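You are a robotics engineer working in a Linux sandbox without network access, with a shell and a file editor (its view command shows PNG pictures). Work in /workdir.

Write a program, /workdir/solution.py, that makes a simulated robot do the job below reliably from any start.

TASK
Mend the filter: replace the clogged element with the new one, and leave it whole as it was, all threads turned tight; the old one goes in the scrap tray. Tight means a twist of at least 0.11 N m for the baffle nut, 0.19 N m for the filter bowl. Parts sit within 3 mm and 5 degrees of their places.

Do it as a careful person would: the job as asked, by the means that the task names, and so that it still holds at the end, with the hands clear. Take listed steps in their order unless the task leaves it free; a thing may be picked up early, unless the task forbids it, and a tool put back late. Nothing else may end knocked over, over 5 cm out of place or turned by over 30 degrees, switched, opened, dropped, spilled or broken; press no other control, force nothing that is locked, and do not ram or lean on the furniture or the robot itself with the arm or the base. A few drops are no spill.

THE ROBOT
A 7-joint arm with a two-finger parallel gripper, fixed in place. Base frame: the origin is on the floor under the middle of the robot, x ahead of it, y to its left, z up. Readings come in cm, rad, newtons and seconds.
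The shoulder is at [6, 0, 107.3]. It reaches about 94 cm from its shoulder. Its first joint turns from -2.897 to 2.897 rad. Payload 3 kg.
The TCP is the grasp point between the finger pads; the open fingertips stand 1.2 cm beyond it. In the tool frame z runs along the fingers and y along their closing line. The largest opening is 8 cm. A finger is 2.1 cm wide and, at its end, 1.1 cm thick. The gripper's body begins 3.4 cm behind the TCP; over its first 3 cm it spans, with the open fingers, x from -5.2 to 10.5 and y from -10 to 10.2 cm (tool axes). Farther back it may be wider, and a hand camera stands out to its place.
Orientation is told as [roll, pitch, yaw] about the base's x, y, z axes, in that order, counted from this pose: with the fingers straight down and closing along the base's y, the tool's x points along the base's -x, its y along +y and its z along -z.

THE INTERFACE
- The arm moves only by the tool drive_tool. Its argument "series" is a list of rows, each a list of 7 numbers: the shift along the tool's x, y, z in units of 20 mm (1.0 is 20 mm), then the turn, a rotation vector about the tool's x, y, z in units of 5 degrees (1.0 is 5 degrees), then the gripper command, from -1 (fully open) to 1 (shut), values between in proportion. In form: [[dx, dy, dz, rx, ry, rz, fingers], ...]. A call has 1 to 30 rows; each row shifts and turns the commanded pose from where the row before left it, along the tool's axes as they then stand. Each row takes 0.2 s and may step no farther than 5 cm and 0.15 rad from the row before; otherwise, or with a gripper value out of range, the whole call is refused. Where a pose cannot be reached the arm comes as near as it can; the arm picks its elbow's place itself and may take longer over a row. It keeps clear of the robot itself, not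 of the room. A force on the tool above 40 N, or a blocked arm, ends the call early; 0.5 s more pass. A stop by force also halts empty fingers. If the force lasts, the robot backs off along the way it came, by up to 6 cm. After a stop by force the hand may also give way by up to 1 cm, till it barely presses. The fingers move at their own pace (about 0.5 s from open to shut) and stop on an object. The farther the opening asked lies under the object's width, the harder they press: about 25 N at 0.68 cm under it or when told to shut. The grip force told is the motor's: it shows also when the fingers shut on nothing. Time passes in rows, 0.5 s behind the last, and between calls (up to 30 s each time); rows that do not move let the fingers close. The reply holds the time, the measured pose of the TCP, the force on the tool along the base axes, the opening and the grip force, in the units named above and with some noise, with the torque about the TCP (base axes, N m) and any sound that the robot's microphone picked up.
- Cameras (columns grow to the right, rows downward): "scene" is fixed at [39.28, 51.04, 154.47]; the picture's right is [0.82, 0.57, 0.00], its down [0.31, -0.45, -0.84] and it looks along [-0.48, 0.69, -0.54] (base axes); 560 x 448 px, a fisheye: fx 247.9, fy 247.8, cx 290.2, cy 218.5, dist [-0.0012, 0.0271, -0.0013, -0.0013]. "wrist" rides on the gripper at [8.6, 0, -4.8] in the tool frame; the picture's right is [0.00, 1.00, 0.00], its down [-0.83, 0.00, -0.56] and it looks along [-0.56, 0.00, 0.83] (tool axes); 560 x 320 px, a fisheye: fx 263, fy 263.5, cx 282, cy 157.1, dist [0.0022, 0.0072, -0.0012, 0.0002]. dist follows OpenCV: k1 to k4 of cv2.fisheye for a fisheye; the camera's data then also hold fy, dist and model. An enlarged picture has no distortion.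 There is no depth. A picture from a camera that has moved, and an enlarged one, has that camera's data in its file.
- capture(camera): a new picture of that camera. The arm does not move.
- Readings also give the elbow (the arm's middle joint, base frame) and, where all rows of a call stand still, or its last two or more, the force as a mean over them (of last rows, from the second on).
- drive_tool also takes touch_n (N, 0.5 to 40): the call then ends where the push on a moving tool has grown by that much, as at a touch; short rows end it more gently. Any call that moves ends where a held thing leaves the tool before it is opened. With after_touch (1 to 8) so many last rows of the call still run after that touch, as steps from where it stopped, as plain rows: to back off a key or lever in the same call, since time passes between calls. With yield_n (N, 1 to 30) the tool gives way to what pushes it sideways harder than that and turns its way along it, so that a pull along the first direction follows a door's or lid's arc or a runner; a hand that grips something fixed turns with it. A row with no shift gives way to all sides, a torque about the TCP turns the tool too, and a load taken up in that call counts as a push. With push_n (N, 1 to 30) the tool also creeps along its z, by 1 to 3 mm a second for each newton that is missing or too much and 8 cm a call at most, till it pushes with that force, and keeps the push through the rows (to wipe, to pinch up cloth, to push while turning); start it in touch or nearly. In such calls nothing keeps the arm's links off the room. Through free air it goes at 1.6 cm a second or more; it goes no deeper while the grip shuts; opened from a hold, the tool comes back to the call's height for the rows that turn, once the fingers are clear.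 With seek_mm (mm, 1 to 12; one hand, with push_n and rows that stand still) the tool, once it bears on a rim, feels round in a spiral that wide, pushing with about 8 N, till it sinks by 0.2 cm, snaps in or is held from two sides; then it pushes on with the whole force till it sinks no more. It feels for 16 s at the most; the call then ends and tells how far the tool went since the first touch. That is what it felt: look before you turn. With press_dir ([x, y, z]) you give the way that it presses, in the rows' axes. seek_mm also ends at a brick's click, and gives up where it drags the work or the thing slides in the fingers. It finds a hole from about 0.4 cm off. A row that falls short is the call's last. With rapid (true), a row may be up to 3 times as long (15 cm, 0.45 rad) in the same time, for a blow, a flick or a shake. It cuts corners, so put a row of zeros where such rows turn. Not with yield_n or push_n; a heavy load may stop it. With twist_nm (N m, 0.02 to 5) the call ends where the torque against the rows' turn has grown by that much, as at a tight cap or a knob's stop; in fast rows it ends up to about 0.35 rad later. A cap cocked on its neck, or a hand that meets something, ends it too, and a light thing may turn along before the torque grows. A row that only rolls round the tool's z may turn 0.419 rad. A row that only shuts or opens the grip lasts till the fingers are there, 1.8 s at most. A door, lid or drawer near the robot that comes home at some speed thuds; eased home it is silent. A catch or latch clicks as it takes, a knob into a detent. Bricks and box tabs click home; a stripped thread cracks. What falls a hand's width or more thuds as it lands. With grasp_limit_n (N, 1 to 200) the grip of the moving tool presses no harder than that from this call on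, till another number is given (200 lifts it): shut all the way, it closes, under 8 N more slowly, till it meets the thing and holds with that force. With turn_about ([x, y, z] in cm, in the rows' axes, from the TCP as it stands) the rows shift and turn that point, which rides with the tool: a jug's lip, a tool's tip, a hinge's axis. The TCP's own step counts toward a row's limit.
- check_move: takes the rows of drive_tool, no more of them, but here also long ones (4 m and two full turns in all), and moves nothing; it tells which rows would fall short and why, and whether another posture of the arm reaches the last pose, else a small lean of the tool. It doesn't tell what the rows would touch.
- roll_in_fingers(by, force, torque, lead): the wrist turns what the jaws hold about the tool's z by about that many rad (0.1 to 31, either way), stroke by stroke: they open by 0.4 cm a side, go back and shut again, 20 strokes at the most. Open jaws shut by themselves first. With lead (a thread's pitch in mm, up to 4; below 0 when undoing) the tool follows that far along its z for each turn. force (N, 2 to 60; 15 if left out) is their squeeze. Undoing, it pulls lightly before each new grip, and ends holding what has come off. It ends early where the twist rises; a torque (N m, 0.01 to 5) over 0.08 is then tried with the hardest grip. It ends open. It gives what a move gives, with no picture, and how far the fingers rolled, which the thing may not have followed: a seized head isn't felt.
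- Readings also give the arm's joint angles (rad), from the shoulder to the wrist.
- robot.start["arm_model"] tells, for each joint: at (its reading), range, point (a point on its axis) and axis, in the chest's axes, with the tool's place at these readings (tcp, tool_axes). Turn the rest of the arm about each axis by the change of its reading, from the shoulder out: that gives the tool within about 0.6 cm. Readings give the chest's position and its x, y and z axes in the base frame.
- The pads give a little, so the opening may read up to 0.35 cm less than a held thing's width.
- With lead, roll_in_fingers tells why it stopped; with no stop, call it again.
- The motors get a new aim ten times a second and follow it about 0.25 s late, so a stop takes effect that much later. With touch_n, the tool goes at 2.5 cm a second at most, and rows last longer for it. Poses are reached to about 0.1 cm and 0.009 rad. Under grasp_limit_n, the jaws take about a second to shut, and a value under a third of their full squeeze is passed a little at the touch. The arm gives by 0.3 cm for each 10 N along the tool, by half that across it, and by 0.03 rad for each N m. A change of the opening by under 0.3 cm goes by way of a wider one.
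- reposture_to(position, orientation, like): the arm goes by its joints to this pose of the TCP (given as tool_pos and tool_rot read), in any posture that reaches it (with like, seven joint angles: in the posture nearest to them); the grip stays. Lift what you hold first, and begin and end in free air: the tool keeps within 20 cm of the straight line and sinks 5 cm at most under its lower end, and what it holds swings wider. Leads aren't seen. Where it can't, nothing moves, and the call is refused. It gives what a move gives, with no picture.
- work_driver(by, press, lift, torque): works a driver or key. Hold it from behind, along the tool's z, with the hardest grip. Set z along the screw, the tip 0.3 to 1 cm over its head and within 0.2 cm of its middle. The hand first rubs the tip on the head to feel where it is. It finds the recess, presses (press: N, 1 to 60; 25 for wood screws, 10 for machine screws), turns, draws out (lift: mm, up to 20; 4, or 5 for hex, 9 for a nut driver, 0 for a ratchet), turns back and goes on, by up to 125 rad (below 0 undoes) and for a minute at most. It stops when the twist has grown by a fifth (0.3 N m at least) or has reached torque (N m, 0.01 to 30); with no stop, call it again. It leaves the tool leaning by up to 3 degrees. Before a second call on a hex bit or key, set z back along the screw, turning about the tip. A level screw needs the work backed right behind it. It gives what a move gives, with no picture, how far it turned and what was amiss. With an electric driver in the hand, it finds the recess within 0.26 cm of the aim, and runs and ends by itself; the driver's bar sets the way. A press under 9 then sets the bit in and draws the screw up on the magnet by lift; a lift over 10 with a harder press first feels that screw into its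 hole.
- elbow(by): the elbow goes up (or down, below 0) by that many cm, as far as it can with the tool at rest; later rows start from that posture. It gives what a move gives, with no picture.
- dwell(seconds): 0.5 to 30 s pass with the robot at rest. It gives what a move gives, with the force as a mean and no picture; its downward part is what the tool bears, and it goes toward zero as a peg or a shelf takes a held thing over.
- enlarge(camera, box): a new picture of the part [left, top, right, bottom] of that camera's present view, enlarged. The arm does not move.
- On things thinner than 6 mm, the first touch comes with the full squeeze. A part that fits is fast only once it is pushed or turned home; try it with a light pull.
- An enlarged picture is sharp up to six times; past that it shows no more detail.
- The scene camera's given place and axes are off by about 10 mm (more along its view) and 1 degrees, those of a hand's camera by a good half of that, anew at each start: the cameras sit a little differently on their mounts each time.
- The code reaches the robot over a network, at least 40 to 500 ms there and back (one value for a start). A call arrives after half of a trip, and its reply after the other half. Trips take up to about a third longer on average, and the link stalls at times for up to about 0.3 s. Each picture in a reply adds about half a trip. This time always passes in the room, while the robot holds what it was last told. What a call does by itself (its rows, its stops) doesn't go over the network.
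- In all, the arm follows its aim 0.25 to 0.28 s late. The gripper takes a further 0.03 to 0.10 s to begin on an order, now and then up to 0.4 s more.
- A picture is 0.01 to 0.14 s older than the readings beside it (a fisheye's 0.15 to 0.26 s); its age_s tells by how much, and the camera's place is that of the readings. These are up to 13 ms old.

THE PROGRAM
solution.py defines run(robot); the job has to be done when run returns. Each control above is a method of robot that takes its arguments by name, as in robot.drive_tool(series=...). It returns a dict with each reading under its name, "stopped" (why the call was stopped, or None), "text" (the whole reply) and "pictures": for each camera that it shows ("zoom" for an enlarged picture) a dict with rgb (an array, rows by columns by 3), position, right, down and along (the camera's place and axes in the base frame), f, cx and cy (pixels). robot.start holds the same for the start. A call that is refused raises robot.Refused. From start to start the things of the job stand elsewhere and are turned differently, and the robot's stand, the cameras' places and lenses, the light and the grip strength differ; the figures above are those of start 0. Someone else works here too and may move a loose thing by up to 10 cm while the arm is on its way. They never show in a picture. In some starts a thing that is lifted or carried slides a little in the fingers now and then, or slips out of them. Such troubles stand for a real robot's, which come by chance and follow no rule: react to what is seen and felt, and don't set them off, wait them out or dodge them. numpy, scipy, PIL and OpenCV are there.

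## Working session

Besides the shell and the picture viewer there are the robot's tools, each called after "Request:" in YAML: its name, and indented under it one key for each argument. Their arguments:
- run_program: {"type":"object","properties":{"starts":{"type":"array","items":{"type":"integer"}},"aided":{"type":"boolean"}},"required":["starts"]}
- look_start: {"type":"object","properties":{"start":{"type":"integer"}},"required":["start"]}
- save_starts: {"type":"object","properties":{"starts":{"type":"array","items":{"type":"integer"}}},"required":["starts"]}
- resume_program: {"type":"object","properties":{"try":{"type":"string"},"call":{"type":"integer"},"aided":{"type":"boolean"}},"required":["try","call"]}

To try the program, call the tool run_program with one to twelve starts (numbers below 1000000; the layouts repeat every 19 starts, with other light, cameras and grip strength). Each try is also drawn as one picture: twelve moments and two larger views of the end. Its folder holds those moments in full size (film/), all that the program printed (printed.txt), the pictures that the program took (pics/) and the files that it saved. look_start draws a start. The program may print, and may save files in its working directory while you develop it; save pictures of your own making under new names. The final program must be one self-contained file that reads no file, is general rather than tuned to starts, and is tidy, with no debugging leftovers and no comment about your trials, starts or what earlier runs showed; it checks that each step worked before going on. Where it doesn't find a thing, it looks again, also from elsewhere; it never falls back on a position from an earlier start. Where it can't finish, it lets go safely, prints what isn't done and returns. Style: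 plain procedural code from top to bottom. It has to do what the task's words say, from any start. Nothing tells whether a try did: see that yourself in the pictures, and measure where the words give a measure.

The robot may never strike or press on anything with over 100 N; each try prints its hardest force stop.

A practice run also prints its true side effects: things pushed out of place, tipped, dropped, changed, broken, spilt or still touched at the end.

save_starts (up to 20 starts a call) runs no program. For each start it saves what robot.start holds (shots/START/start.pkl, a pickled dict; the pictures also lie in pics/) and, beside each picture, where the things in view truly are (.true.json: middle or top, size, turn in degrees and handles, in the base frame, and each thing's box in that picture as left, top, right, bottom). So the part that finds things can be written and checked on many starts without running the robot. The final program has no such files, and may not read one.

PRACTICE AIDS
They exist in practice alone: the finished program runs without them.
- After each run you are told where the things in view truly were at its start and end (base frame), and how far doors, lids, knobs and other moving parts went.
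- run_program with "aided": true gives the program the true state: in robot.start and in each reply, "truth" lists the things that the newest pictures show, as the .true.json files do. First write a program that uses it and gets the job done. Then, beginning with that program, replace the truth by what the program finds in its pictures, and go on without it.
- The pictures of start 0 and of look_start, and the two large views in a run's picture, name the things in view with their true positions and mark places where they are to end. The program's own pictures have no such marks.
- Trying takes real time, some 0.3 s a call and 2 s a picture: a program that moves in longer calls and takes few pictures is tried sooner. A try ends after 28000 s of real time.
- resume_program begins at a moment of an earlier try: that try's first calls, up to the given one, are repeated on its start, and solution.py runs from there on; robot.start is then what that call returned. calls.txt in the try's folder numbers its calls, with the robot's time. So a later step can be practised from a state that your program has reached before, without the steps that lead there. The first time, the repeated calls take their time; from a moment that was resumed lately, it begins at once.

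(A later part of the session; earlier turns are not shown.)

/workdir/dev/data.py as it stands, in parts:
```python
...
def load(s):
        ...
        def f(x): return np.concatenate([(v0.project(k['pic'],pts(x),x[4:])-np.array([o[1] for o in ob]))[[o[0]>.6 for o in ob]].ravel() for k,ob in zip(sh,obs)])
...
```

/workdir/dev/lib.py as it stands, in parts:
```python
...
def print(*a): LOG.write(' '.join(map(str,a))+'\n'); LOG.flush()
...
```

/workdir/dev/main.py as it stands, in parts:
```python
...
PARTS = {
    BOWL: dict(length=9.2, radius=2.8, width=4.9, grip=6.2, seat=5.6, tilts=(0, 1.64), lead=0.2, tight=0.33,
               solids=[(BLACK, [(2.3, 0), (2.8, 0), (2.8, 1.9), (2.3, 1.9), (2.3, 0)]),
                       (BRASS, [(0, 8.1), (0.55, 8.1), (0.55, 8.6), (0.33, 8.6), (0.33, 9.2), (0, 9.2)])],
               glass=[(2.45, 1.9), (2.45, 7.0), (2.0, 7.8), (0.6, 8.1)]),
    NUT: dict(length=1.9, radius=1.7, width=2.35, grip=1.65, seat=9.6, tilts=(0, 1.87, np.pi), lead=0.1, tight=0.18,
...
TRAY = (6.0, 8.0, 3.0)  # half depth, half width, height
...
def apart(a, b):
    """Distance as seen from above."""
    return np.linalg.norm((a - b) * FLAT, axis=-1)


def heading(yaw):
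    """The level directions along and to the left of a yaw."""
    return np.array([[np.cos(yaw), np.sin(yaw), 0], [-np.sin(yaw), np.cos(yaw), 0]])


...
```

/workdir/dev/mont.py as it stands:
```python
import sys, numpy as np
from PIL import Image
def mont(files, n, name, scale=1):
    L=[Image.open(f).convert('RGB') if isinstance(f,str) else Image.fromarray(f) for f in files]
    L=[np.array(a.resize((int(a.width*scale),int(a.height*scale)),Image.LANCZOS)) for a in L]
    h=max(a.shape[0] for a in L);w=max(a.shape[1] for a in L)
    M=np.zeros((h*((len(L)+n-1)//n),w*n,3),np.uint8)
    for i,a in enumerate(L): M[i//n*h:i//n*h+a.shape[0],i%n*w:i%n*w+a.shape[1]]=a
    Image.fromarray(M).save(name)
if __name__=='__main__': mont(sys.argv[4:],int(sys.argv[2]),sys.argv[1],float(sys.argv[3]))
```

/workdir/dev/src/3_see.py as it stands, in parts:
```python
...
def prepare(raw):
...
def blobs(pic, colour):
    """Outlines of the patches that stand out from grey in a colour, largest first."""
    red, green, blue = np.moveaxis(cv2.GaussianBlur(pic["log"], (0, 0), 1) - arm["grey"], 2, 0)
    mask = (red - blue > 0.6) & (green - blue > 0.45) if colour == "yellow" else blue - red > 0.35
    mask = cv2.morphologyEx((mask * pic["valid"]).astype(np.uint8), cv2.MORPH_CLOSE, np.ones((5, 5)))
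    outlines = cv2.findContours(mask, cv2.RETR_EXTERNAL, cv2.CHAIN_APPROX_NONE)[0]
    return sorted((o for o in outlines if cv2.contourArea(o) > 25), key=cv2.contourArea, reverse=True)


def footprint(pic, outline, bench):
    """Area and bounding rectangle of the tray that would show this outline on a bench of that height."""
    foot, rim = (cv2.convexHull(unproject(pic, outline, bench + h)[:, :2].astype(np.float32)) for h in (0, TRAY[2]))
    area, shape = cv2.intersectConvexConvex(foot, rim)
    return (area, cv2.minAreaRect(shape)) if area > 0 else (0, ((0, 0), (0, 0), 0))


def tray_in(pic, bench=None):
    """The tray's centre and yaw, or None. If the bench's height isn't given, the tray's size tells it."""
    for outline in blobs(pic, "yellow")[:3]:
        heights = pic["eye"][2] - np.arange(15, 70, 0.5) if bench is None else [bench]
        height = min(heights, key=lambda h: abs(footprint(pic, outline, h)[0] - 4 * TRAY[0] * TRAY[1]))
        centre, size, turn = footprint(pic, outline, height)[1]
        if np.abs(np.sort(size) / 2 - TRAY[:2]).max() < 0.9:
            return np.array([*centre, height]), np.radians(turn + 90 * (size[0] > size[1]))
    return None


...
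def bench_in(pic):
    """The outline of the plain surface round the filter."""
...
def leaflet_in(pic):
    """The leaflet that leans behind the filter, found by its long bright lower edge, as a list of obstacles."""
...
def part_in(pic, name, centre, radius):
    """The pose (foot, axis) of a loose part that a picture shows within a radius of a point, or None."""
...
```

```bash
    sunk = part["lead"] * (bearing(room["base"]) + YAW_HIGH - aim_now()[1]) / (2 * np.pi)
    for _ in range(20):
        if not regrip(robot, name, YAW_HIGH, max(THREAD - sunk, 0)):
            room["fitted"].remove(name)
            raise Setback(f"the {name} fell off its thread")
        stopped = spin(robot, -stroke, -part["lead"] * stroke / (2 * np.pi), 0.25, twist_nm=0.4 * part["tight"])["stopped"]
        sunk += part["lead"] * (bearing(room["base"]) + YAW_HIGH - aim_now()[1]) / (2 * np.pi)
        if stopped and regrip(robot, name, 0.5, max(THREAD - sunk, 0)) and tighten(robot, name):
            break
    else:
        raise Setback(f"the {name} does not get tight")
    if sunk < 0.7 * THREAD:
        unscrew(robot, name)
        room["fitted"].remove(name)
        raise Setback(f"the {name} jammed before the end of its thread")
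    set_fingers(robot, 2 * part["radius"] + 2)
    move(robot, grip_point(name, 6))


# ---------------------------------------------------------------- the job

def clear_hand(robot):
    """Put down whatever is held, or leave it on the filter if it is fast there, and lift the hand."""
    try:
        if arm["held"] and arm["held"]["name"] not in room["fitted"]:
            put_down(robot, free_places())
    except Setback as trouble:
        print(f"while putting a part down: {trouble}")
        if arm["held"]:
            move(robot, arm["point"] * FLAT + (room["base"][2] + 2) * UP, touch=2.5)
    set_fingers(robot, max(arm["gap"] + 2, 5))
    if arm["point"][2] < room["base"][2] + 20:
        move(robot, arm["aim"][0] * FLAT + (room["base"][2] + 20) * UP, touch=15)


def attempt(robot, step, name):
    """Run a step, again if it meets a setback. Tells whether it worked."""
    for _ in range(5):
        try:
            step(robot, name)
            return True
        except (Setback, robot.Refused) as trouble:
            print(f"{name}: {trouble}")
            clear_hand(robot)
    return False


def mend(robot):
    """Do the steps in their order. Gives the list of what is not done."""
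    survey(robot)
    locate(robot, NEW)
    steps = [(take_off, BOWL, "take the bowl off"), (take_off, NUT, "take the baffle nut off"),
             (take_off, OLD, "take the clogged element out"), (scrap, OLD, None),
             (fit_element, NEW, "put the new element in"), (screw_on, NUT, "screw the baffle nut tight"),
             (screw_on, BOWL, "screw the bowl tight")]
    left = []
    for index, (step, name, words) in enumerate(steps):
        if not attempt(robot, step, name) and words:
            left = [words for _, _, words in steps[index:] if words]
            break
    if OLD in room["fitted"] or not attempt(robot, scrap, OLD):
        left.append("put the clogged element in the scrap tray")
    clear_hand(robot)
    return left


def run(robot):
    note(robot.start)
    lens = robot.start["pictures"]["wrist"]
    camera_axes = Rotation.from_matrix([lens["right"], lens["down"], lens["along"]]).as_matrix()
    arm.update(aim=(arm["point"], arm["axes"]), opening=8.0, held=None, lens=lens,
               mount=((lens["position"] - arm["point"]) @ arm["axes"], camera_axes @ arm["axes"]))
    shade = np.log(lens["rgb"].reshape(-1, 3).astype(np.float32) + 10)
    arm["grey"] = np.median(shade - shade.mean(1, keepdims=True), axis=0)
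    room.update(fitted=[OLD, NUT, BOWL], parts={})
    try:
        left = mend(robot)
    except (Setback, robot.Refused) as trouble:
        left = [f"the rest of the job ({trouble})"]
    print("Not done: " + "; ".join(left) if left else "The filter is mended.")
E
sed -i 's/    arm.update(point=np.array(reply\["tool_pos"\], float), axes=tool_axes(yaw, pitch, roll), gap=reply\["finger_gap"\])/    arm.update(point=np.array(reply["tool_pos"], float), axes=tool_axes(yaw, pitch, roll), gap=reply["finger_gap"],\n               force=reply["wrist_force"])/' 2_move.py
cat > ../hooks.py <<'E'


# ================================================================ practice hooks
import pickle as _pk, time as _tm, traceback as _tb, sys as _sys
np.set_printoptions(precision=2, suppress=True, linewidth=250)
_LOG = open('log.txt', 'w'); _PICS = open('shots.pkl', 'wb'); _D = dict(truth={}, clock=0, n=0, depth=0, drops=0)
def _log(*a): _LOG.write(' '.join(f'{x:.2f}' if isinstance(x, float) else str(x) for x in a) + '\n'); _LOG.flush()
_note, _look, _part_in, _run, _travel, _match = note, look, part_in, run, travel, match
def note(r):
    _note(r); _D['clock'] = r['clock']; _D['truth'].update({t['name']: t for t in r.get('truth', []) if 'centre' in t})
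    h = arm.get('held'); t = _D['truth'].get(h['name']) if h else None
    f = _sys._getframe(1); names = []
    while f and len(names) < 3:
        if f.f_code.co_name not in ('drive', 'wrapped', 'note'): names.append(f.f_code.co_name)
        f = f.f_back
    _log('   .', r['clock'], '<'.join(names), 'p', np.array(r['tool_pos']), 'r', np.array(r['tool_rot']), 'F', np.array(r['wrist_force']), 'Mz', r['moment'][2], 'g', r['finger_gap'], r['finger_force'],
         ('STOP ' + r['stopped'][:90]) if r['stopped'] else '', r.get('sound', '') or '', *[l for l in r['text'].split('\n') if 'hear' in l or 'thud' in l or 'crack' in l or 'click' in l],
         *(('| off', (np.array(t['centre']) - arm['point']) @ arm['axes'], 'est', h['foot'] + h['axis'] * PARTS[h['name']]['length'] / 2, 'tilt', t['tilt'], 'yaw', t['yaw']) if t else ()))
    return r
def look(robot, *a, **k):
    pic = _look(robot, *a, **k); _D['n'] += 1; pic['n'] = _D['n']
    _pk.dump(dict(n=_D['n'], by=_sys._getframe(1).f_code.co_name, pic={k: v for k, v in pic.items() if k not in ('log', 'valid')}, gap=arm['gap'], grey=arm['grey'], mount=arm['mount'],
                  room=dict(room), truth=dict(_D['truth']), fresh=_D.get('fresh'), clock=_D['clock']), _PICS); _PICS.flush()
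    return pic
_refine = refine
def refine(*a):
    r = _refine(*a); _D['fits'].append(r); return r
def part_in(pic, name, centre, radius):
    t0 = _tm.process_time(); _D['fits'] = []; r = _part_in(pic, name, centre, radius); t = _D['truth'].get(name)
    fits = sorted(_D['fits'], key=lambda f: -f[0]); L = PARTS[name]['length']
    _log(' SEE', _D['clock'], 'pic', pic['n'], name, 'rad', radius, 'cpu', _tm.process_time() - t0, 'OK' if r else 'NONE', 'scores', [(round(f[0], 2), round(np.degrees(np.arccos(f[2][2])))) for f in fits[:4]],
         *(('at', fits[0][1] + fits[0][2] * L / 2, 'yaw', np.degrees(np.arctan2(fits[0][2][1], fits[0][2][0]))) if fits else ()),
         *(('err', fits[0][1] + fits[0][2] * L / 2 - t['centre'], 'true tilt', t['tilt'], t['yaw']) if t and fits else ()))
    return r
def _wrap(fn):
    f = globals()[fn]
    def wrapped(*a, **k):
        _log('>' * (_D['depth'] + 1), _D['clock'], fn, *[x for x in a if isinstance(x, (str, float, int))]); _D['depth'] += 1
        try: r = f(*a, **k)
        except Exception as e: _log('!!', _D['clock'], fn, type(e).__name__, e); raise
        finally: _D['depth'] -= 1
        if fn in ('plan_grasp', 'off_seat', 'still_there', 'is_fast', 'tighten'): _log('  =', fn, r)
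        if fn == 'survey': _log('  = room', room['base'], np.degrees(room['yaw']), 'true', _D['truth'].get(BOWL, {}).get('centre'), 'tray', room['tray'], 'leaflet', [(b['centre'], b['axes'][0]) for b in room['leaflet']])
        return r
    globals()[fn] = wrapped
for _f in 'survey search_filter calibrate find_tray locate plan_grasp still_there pick put_down fetch unscrew tighten lower_onto_filter take_off scrap off_seat fit_element screw_on clear_hand'.split(): _wrap(_f)
_DROPS = list(DROPS)
def travel(robot, point, yaw, pitch=0.0):
    h = arm['held']
    if h and _DROPS and h['name'] == _DROPS[0][0]:
        _, height, tilt = _DROPS.pop(0); rng = np.random.default_rng(int(arm['point'][0] * 100) % 1000 + 1000)
        a = rng.uniform(0, 2 * np.pi); place = room['base'] + rng.uniform(7, 14) * heading(room['yaw'] + np.pi + rng.uniform(-1.7, 1.7))[0]
        _travel(robot, place + (height + PARTS[h['name']]['grip']) * UP, bearing(place) + rng.uniform(-1, 2), tilt)
        _log('DROP', h['name']); set_fingers(robot, 8); note(robot.dwell(seconds=2))
        room['parts'][h['name']] = arm['point'] * FLAT + room['base'] * UP, UP
        raise Setback('dropped for practice')
    _travel(robot, point, yaw, pitch)
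class _Spy:
    def __init__(s, r): s.r = r
    def __getattr__(s, n):
        f = getattr(s.r, n)
        if n not in ('capture', 'enlarge'): return f
        def g(**k):
            r = f(**k); T = {t['name']: t for t in r.get('truth', []) if 'centre' in t}; _D['truth'].update(T); _D['fresh'] = list(T); return r
        return g
def run(robot):
    try: _run(_Spy(robot))
    except Exception: _log(_tb.format_exc()); print(_tb.format_exc()[-600:])
    _log('END', _D['clock'], _D['truth'])
E
cat > ../build.sh <<'E'
#!/bin/bash
# build.sh [DROPS]  -> with hooks;  build.sh final -> plain
cd /workdir; cat dev/src/[1-4]_*.py > dev/main.py
if [ "$1" = final ]; then cp dev/main.py solution.py; else (cat dev/main.py; echo "DROPS = ${1:-[]}"; cat dev/hooks.py) > solution.py; fi
python3 -m py_compile solution.py
E
cd /workdir; bash dev/build.sh; wc -l dev/main.py
cat > dev/t0.py <<'E'
import sys; sys.path.insert(0,'dev')
import main as m, pickle, json, glob, numpy as np, cv2
from mont import mont
np.set_printoptions(precision=2,suppress=True,linewidth=200)
for s in range(19):
    r=pickle.load(open(f'shots/{s}/start.pkl','rb')); m.note(r); lens=r['pictures']['wrist']; arm=m.arm
    A=m.Rotation.from_matrix([lens["right"], lens["down"], lens["along"]]).as_matrix()
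    arm.update(mount=((lens["position"] - arm["point"]) @ arm["axes"], A @ arm["axes"]))
    shade = np.log(lens["rgb"].reshape(-1, 3).astype(np.float32) + 10); arm["grey"] = np.median(shade - shade.mean(1, keepdims=True), axis=0)
    pic=m.prepare(lens); T={t['name']:t for t in json.load(open(f'shots/{s}/pics/000_wrist.true.json'))['things']}
    t=m.tray_in(pic); tt=T['scrap tray']
    out=[]
    for o in m.blobs(pic,'blue')[:6]:
        patch=m.unproject(pic,o,78); c=(patch.min(0)+patch.max(0))/2; out.append((round(float(m.apart(c,np.array(T['filter bowl']['centre']))),1),round(float(m.apart(patch,c).max()),1)))
    print(s, t and (t[0]-(tt.get('top') or tt['centre']), round(np.degrees(t[1]))), out)
from data import load
al=load(9); L=[]
for i in (0,9,10,17):
    k=al[i]; p=k['pic']; arm.update(point=k['p'],axes=k['R'],gap=k['gap'],mount=((p['eye']-k['p'])@k['R'],p['axes']@k['R']))
    pic=m.prepare(p); im=p['rgb'].copy(); im[pic['valid']<.5,0]+=60; L.append(im)
mont(L,2,'pics/r.png',1)
E
python3 dev/t0.py
```

```text
1113 dev/main.py
0 (array([ 4.59, -0.72, -3.1 ]), 45) [(1.7, 4.7)]
1 (array([ 0.92, -0.6 , -3.55]), 180) [(2.1, 3.8), (3.3, 1.4)]
2 (array([ 7.76, -1.86, -4.66]), 44) [(1.8, 4.1)]
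3 (array([ 0.67,  0.33, -3.49]), 45) [(2.1, 4.9)]
4 (array([ 3.63, -0.39, -3.33]), 46) [(2.4, 3.2)]
5 (array([ 1.95,  0.96, -2.34]), 44) [(2.1, 5.1)]
6 (array([ 3.91, -0.3 , -4.3 ]), 45) [(2.6, 1.5), (3.2, 1.2)]
7 (array([ 5.75, -0.65, -4.56]), 45) [(2.5, 3.7)]
8 (array([ 7.74, -0.91, -5.97]), 46) [(3.8, 2.8)]
9 (array([ 0.59,  0.68, -3.69]), 45) [(2.0, 4.9)]
10 (array([ 8.13, -0.17, -6.02]), 44) []
11 (array([ 3.47, -1.57, -3.93]), 45) [(3.3, 1.8), (2.8, 1.1)]
12 (array([ 1.61,  1.8 , -2.38]), 46) [(2.2, 5.3)]
13 (array([ 5.24, -0.14, -4.61]), 45) [(2.2, 2.3)]
14 (array([ 3.36,  0.15, -3.4 ]), 46) [(2.9, 1.4), (2.0, 1.9)]
15 (array([ 1.07,  0.5 , -3.63]), 45) [(1.9, 5.0)]
16 (array([ 3.47, -0.53, -1.33]), 45) [(1.4, 5.3)]
17 (array([ 7.52, -1.24, -5.48]), 46) [(3.6, 3.9)]
18 (array([ 7.54, -1.67, -5.17]), 45) [(3.0, 4.4)]
```

View /workdir/pics/r.png

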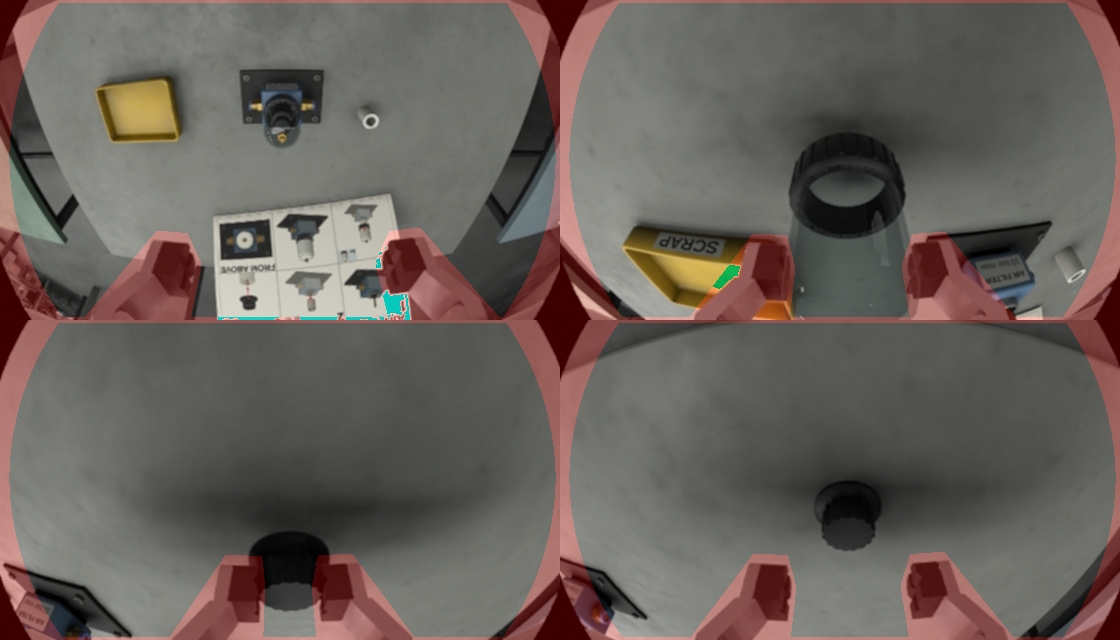

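```bash
cd /workdir; cat > dev/t1.py <<'E'
import sys; sys.path.insert(0,'dev')
import main as m, pickle, json, glob, numpy as np, cv2
from mont import mont
L=[]
for s in (1,6,10,14):
    r=pickle.load(open(f'shots/{s}/start.pkl','rb')); lens=r['pictures']['wrist']
    lg=np.log(lens["rgb"].astype(np.float32) + 10); shade=lg.reshape(-1,3); grey = np.median(shade - shade.mean(1, keepdims=True), axis=0)
    T={t['name']:t for t in json.load(open(f'shots/{s}/pics/000_wrist.true.json'))['things']}
    b=T['filter bowl']['box']; x=b[0]-150; y=max(0,b[1]-50)
    R,G,B=np.moveaxis(cv2.GaussianBlur(lg,(0,0),.7)-grey,2,0)
    im=np.zeros_like(lens['rgb']); 
    for t in (.2,.35,.5,.65): im[R-B>t,0]+=60
    for t in (.12,.2,.28,.36): im[B-R>t,2]+=60; im[B-R>t,1]+=40
    L+=[lens['rgb'][y:y+130,x:x+220],im[y:y+130,x:x+220]]
mont(L,4,'pics/r.png',2)
E
python3 dev/t1.py
```

```text
(no output)
```

View /workdir/pics/r.png

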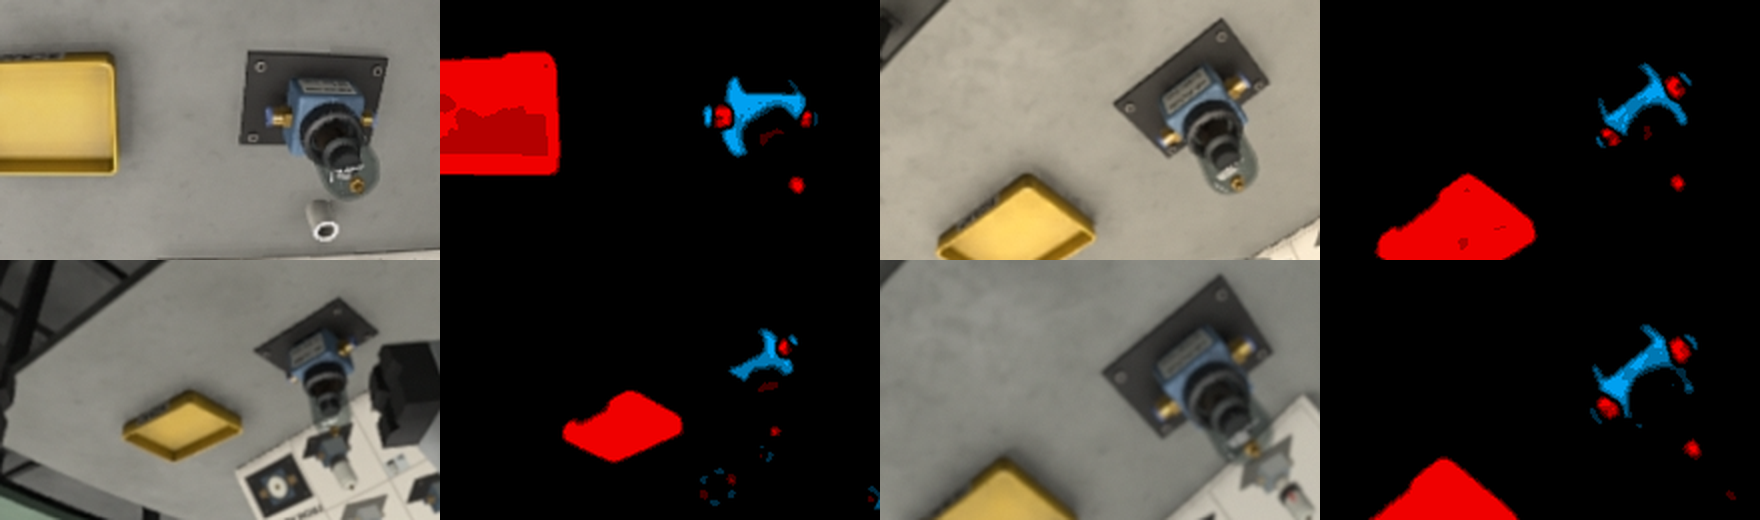

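```bash
cd /workdir; python3 - <<'E'
p='dev/src/3_see.py'; s=open(p).read()
s=s.replace('(red - blue > 0.6) & (green - blue > 0.45) if colour == "yellow" else blue - red > 0.35','(red - blue > 0.36) & (green - blue > 0.27) if colour == "yellow" else blue - red > 0.2')
s=s.replace('''    """Area and bounding rectangle of the tray''','''    """Centre, size and turn of the tray''')
s=s.replace("return (area, cv2.minAreaRect(shape)) if area > 0 else (0, ((0, 0), (0, 0), 0))","return cv2.minAreaRect(shape) if area > 0 else ((0, 0), (0, 0), 0)")
s=s.replace("abs(footprint(pic, outline, h)[0] - 4 * TRAY[0] * TRAY[1])","abs(np.prod(footprint(pic, outline, h)[1]) - 4 * TRAY[0] * TRAY[1])")
s=s.replace("footprint(pic, outline, height)[1]\n","footprint(pic, outline, height)\n")
open(p,'w').write(s)
E
bash dev/build.sh; python3 dev/t0.py | cut -c1-110
cat > dev/t2.py <<'E'
import sys,time; sys.path.insert(0,'dev')
import main as m, numpy as np, cv2
from data import load
np.set_printoptions(precision=2,suppress=True,linewidth=200)
arm,room=m.arm,m.room
_r=m.refine; F=[]
def refine(*a): F.append(_r(*a)); return F[-1]
m.refine=refine
for s in (9,7):
  al=load(s); 
  for i,k in enumerate(al):
    p=k['pic']
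    if p.get('model')!='fisheye': continue
    arm.update(point=k['p'],axes=k['R'],gap=k['gap'],mount=((p['eye']-k['p'])@k['R'],p['axes']@k['R']))
    pic=m.prepare(p); T={t['name']:t for t in k['truth']}
    if i==0:
        shade=pic['log'].reshape(-1,3); arm['grey']=np.median(shade - shade.mean(1, keepdims=True), axis=0)
        room.update(base=np.array([*T[m.BOWL]['centre'][:2],74]),yaw=np.pi/4,fitted=[m.OLD,m.NUT,m.BOWL],parts={})
        room.update(bench=m.bench_in(pic),leaflet=m.leaflet_in(pic),tray=m.tray_in(pic,74)); print(room['tray'],T['scrap tray'].get('top'),room['leaflet'][0]['centre'],room['leaflet'][0]['axes'][0])
        b=(np.c_[room['bench'][:,0],0*room['bench'][:,0,0]]-room['base'])@m.heading(room['yaw']).T; print(b.min(0),b.max(0))
    if not(k['tag'].startswith('seek') or i==0): continue
    room['fitted']=[n for n in m.PARTS if n in T and m.apart(np.array(T[n]['centre']),room['base'])<1]
    for name in m.PARTS:
        if name in room['fitted']: continue
        F.clear(); t0=time.time(); r=m.part_in(pic,name,room['base'],36); t=T.get(name); F.sort(key=lambda f:-f[0]); L=m.PARTS[name]['length']
        print(s,i,name[:8],'%.1fs'%(time.time()-t0),[(round(f[0],2),round(np.degrees(np.arccos(f[2][2]))),round(float(m.apart(f[1]+f[2]*L/2,np.array(t['centre']))),2) if t else None) for f in F[:5]])
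E
python3 dev/t2.py
```

```text
0 (array([ 0.1 , -0.54, -0.1 ]), 44) [(1.8, 5.6)]
1 (array([ 0.09, -0.14, -2.05]), 180) [(0.4, 5.2)]
2 (array([ 3.86, -1.03, -2.16]), 45) [(1.1, 5.4)]
3 (array([-0.11,  0.05, -2.49]), 45) [(2.1, 5.3)]
4 (array([ 1.97, -0.58, -1.83]), 46) [(2.3, 4.2)]
5 (array([ 0.68,  0.1 , -0.84]), 45) [(2.0, 5.6)]
6 (array([ 2.3 , -0.27, -2.8 ]), 45) [(1.4, 4.8)]
7 (array([ 2.41, -0.23, -2.06]), 46) [(1.7, 5.3)]
8 (array([ 2.79, -0.36, -2.97]), 46) [(2.8, 5.4)]
9 (array([-0.11,  0.31, -2.19]), 45) [(1.9, 5.3), (5.2, 1.1)]
10 (array([ 3.1 , -0.02, -3.02]), 45) [(2.6, 5.4)]
11 (array([ 0.84, -0.8 , -1.43]), 45) [(1.8, 5.2), (68.8, 3.6), (162.8, 12.1)]
12 (array([ 0.52,  0.74, -0.88]), 46) [(2.2, 6.0)]
13 (array([ 2.75,  0.  , -2.61]), 45) [(1.5, 5.2), (66.3, 4.0)]
14 (array([ 1.94,  0.1 , -1.9 ]), 45) [(1.5, 4.1), (55.1, 3.6)]
15 (array([ 0.42,  0.28, -2.63]), 45) [(1.9, 5.3), (21.2, 1.3), (26.0, 1.7), (27.0, 1.7), (5.2, 1.1), (19.9, 1
16 (array([ 1.09, -0.26,  0.17]), 46) [(1.1, 5.8)]
17 (array([ 2.45, -0.2 , -2.48]), 46) [(2.9, 5.5)]
18 (array([ 2.38, -0.31, -2.17]), 46) [(2.5, 5.8)]
(array([61.52, 37.43, 74.  ]), np.float64(0.7866037764229271)) [61.5, 37.5, 74.5] [62.69 85.15 74.  ] [0.58 0.82 0.  ]
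[-22.98 -59.75] [51.27 59.4 ]
9 0 new elem 8.7s [(0.88, 0, 0.23), (0.88, 0, 0.27), (0.88, 0, 0.25), (0.66, 90, 24.33), (0.65, 90, 24.22)]
9 12 filter b 23.2s [(0.46, 94, 13.73), (0.45, 94, 22.47), (0.44, 94, 13.47), (0.29, 94, 26.59), (0.28, 0, 21.55)]
9 12 baffle n 10.3s [(0.59, 107, 25.55), (0.53, 107, 51.13), (0.53, 107, 51.18), (0.52, 0, 51.85), (0.52, 0, 51.89)]
9 12 clogged  8.7s [(0.7, 90, 8.85), (0.7, 90, 8.21), (0.7, 90, 8.84), (0.58, 90, 32.31), (0.55, 90, 8.92)]
9 12 new elem 7.1s [(0.84, 0, 0.16), (0.84, 0, 0.11), (0.84, 0, 0.13), (0.65, 90, 23.91), (0.65, 90, 23.92)]
9 13 filter b 15.2s [(0.33, 0, 33.7), (0.26, 94, 22.89), (0.2, 94, 36.41), (0.17, 94, 30.55), (0.16, 94, 30.68)]
9 13 baffle n 7.2s [(0.48, 107, 21.18), (0.45, 107, 22.42), (0.39, 0, 22.23), (0.39, 0, 22.26), (0.38, 107, 16.3)]
9 13 clogged  5.8s [(0.47, 90, 42.46), (0.44, 90, 42.91), (0.42, 90, 42.11), (0.42, 90, 42.57), (0.35, 90, 43.21)]
9 13 new elem 5.8s [(0.57, 90, 38.42), (0.57, 90, 38.38), (0.56, 90, 38.33), (0.56, 90, 38.44), (0.51, 90, 4.59)]
9 14 filter b 19.2s [(0.75, 0, 0.23), (0.75, 0, 0.28), (0.75, 0, 0.22), (0.75, 0, 0.24), (0.75, 0, 0.23)]
9 14 baffle n 10.4s [(0.8, 0, 0.09), (0.79, 0, 0.1), (0.79, 0, 0.07), (0.64, 180, 0.39), (0.64, 180, 0.42)]
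9 14 clogged  7.5s [(0.6, 90, 16.83), (0.57, 90, 33.4), (0.57, 90, 33.38), (0.57, 90, 33.43), (0.57, 90, 33.42)]
9 15 filter b 10.9s [(0.32, 94, 24.48), (0.3, 94, 48.87), (0.23, 94, 43.12), (0.19, 94, 40.86), (0.16, 94, 41.78)]
9 15 baffle n 6.9s [(0.8, 0, 0.03), (0.79, 0, 0.02), (0.61, 107, 0.33), (0.59, 107, 0.33), (0.59, 107, 0.29)]
9 15 clogged  5.2s [(0.49, 90, 34.37), (0.49, 90, 34.27), (0.47, 90, 34.36), (0.34, 90, 61.56), (0.33, 90, 60.93)]
9 16 filter b 19.3s [(0.54, 0, 0.19), (0.54, 0, 0.28), (0.43, 94, 3.56), (0.42, 94, 4.09), (0.41, 94, 23.84)]
9 16 baffle n 10.5s [(0.8, 0, 0.05), (0.8, 0, 0.04), (0.8, 0, 0.08), (0.76, 107, 44.22), (0.74, 180, 45.18)]
9 16 clogged  7.3s [(0.72, 90, 20.5), (0.72, 90, 20.4), (0.72, 90, 20.48), (0.72, 90, 20.38), (0.62, 90, 19.73)]
9 17 filter b 10.9s [(0.36, 94, 23.62), (0.36, 94, 23.26), (0.32, 94, 25.1), (0.19, 94, 49.76), (0.16, 94, 43.41)]
9 17 baffle n 5.2s [(0.84, 0, 0.07), (0.82, 0, 0.03), (0.81, 0, 0.06), (0.52, 107, 0.63), (0.44, 180, 0.71)]
9 17 clogged  4.5s [(0.56, 90, 33.45), (0.56, 90, 34.94), (0.55, 90, 34.96), (0.55, 90, 34.96), (0.42, 90, 61.76)]
9 19 filter b 23.5s [(0.56, 0, 0.04), (0.56, 0, 0.07), (0.56, 0, 0.05), (0.54, 0, 0.05), (0.45, 94, 14.82)]
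9 19 clogged  7.5s [(0.65, 0, 0.22), (0.65, 0, 0.2), (0.65, 0, 0.17), (0.59, 90, 7.83), (0.59, 90, 7.85)]
9 20 filter b 17.8s [(0.61, 0, 0.11), (0.39, 94, 14.08), (0.38, 94, 14.08), (0.32, 94, 15.26), (0.26, 94, 5.49)]
9 20 clogged  7.9s [(0.69, 90, 8.01), (0.69, 90, 8.06), (0.69, 90, 8.02), (0.55, 90, 8.71), (0.55, 90, 8.71)]
(array([54.56, 37.39, 74.  ]), np.float64(0.7868634346292099)) [54.4, 37.5, 74.5] [55.68 85.41 74.  ] [0.77 0.63 0.  ]
[-22.98 -60.1 ] [53.03 59.4 ]
7 0 new elem 8.1s [(0.86, 0, 0.2), (0.86, 0, 0.22), (0.86, 0, 0.18), (0.63, 90, 33.52), (0.55, 90, 20.07)]
7 12 filter b 18.2s [(0.31, 94, 23.48), (0.31, 94, 27.26), (0.27, 94, 27.21), (0.27, 0, 46.95), (0.26, 0, 23.92)]
7 12 baffle n 10.9s [(0.54, 107, 22.11), (0.54, 107, 22.11), (0.52, 107, 22.1), (0.5, 107, 36.01), (0.48, 107, 62.73)]
7 12 clogged  5.3s [(0.48, 0, 36.68), (0.39, 90, 37.79), (0.39, 90, 37.81), (0.35, 0, 25.54), (0.35, 0, 25.51)]
7 12 new elem 5.2s [(0.9, 0, 0.03), (0.9, 0, 0.06), (0.7, 90, 19.73), (0.7, 90, 19.71), (0.6, 90, 20.5)]
7 13 filter b 13.7s [(0.45, 94, 23.7), (0.33, 94, 26.84), (0.31, 0, 24.21), (0.3, 94, 54.0), (0.3, 94, 23.96)]
7 13 baffle n 7.0s [(0.46, 107, 67.06), (0.45, 107, 66.33), (0.43, 107, 73.88), (0.37, 107, 27.11), (0.37, 107, 27.1)]
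7 13 clogged  4.5s [(0.48, 90, 47.38), (0.39, 90, 32.97), (0.34, 90, 47.88), (0.34, 90, 46.45), (0.34, 90, 46.38)]
7 13 new elem 5.3s [(0.85, 0, 0.08), (0.85, 0, 0.08), (0.61, 90, 20.2), (0.6, 90, 17.71), (0.56, 90, 20.9)]
7 14 filter b 16.4s [(0.31, 94, 23.71), (0.31, 94, 27.06), (0.31, 0, 24.1), (0.27, 94, 44.8), (0.27, 0, 45.39)]
7 14 baffle n 7.5s [(0.55, 107, 21.8), (0.55, 107, 21.84), (0.46, 107, 67.59), (0.46, 107, 67.7), (0.41, 107, 27.1)]
7 14 clogged  5.3s [(0.37, 0, 26.31), (0.37, 0, 26.32), (0.37, 0, 26.36), (0.37, 0, 26.29), (0.34, 90, 41.02)]
7 14 new elem 4.3s [(0.89, 0, 0.09), (0.89, 0, 0.09), (0.64, 90, 20.3), (0.58, 90, 17.44), (0.58, 90, 17.47)]
7 15 filter b 12.6s [(0.47, 94, 23.79), (0.46, 94, 23.74), (0.35, 94, 26.69), (0.3, 94, 38.99), (0.3, 94, 39.07)]
7 15 baffle n 7.1s [(0.46, 107, 68.67), (0.44, 107, 67.46), (0.44, 107, 67.33), (0.38, 107, 26.99), (0.38, 107, 26.98)]
7 15 clogged  4.4s [(0.44, 90, 48.12), (0.4, 90, 30.59), (0.39, 90, 33.02), (0.33, 90, 48.85), (0.33, 90, 32.38)]
7 15 new elem 4.5s [(0.86, 0, 0.26), (0.86, 0, 0.23), (0.64, 90, 17.54), (0.57, 90, 20.07), (0.57, 90, 20.13)]
7 16 filter b 12.6s [(0.47, 94, 23.48), (0.33, 94, 26.74), (0.33, 0, 24.09), (0.3, 94, 23.77), (0.3, 94, 23.81)]
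7 16 baffle n 6.2s [(0.56, 107, 21.68), (0.56, 107, 21.73), (0.47, 107, 67.7), (0.47, 107, 67.77), (0.42, 107, 27.16)]
7 16 clogged  3.8s [(0.36, 90, 41.02), (0.36, 90, 41.0), (0.35, 0, 26.45), (0.35, 0, 26.39), (0.35, 0, 26.42)]
7 16 new elem 4.1s [(0.89, 0, 0.07), (0.89, 0, 0.07), (0.68, 90, 19.74), (0.68, 90, 19.7), (0.68, 90, 19.69)]
7 17 filter b 12.0s [(0.47, 94, 23.77), (0.46, 94, 23.72), (0.33, 94, 26.72), (0.3, 94, 27.7), (0.3, 0, 24.63)]
7 17 baffle n 7.0s [(0.46, 107, 69.62), (0.44, 107, 68.2), (0.43, 107, 27.04), (0.41, 107, 27.29), (0.36, 107, 46.54)]
7 17 clogged  4.4s [(0.4, 90, 30.92), (0.38, 90, 32.94), (0.34, 90, 49.48), (0.34, 90, 32.67), (0.32, 90, 40.91)]
7 17 new elem 4.0s [(0.85, 0, 0.1), (0.85, 0, 0.1), (0.65, 90, 17.87), (0.6, 90, 20.75), (0.6, 90, 20.88)]
7 18 filter b 11.0s [(0.46, 94, 23.56), (0.33, 94, 26.68), (0.31, 0, 24.2), (0.31, 0, 24.2), (0.3, 94, 27.7)]
7 18 baffle n 5.9s [(0.55, 107, 21.54), (0.55, 107, 21.52), (0.45, 107, 70.64), (0.45, 107, 70.71), (0.42, 107, 27.22)]
7 18 clogged  3.5s [(0.41, 90, 32.88), (0.34, 0, 26.88), (0.34, 0, 26.89), (0.34, 0, 26.85), (0.34, 90, 43.2)]
7 18 new elem 3.7s [(0.88, 0, 0.07), (0.88, 0, 0.1), (0.55, 90, 16.0), (0.53, 90, 18.1), (0.43, 90, 29.49)]
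7 19 filter b 10.6s [(0.45, 94, 23.79), (0.45, 94, 23.84), (0.36, 94, 39.57), (0.36, 94, 39.59), (0.36, 94, 39.55)]
7 19 baffle n 6.1s [(0.44, 0, 51.77), (0.43, 0, 51.74), (0.43, 0, 51.89), (0.41, 107, 27.1), (0.4, 107, 27.22)]
7 19 clogged  3.4s [(0.45, 0, 30.79), (0.45, 0, 30.76), (0.44, 0, 30.81), (0.39, 0, 48.48), (0.38, 90, 30.89)]
7 19 new elem 3.6s [(0.84, 0, 0.05), (0.57, 90, 20.77), (0.57, 90, 20.81), (0.57, 90, 20.79), (0.57, 90, 20.94)]
```

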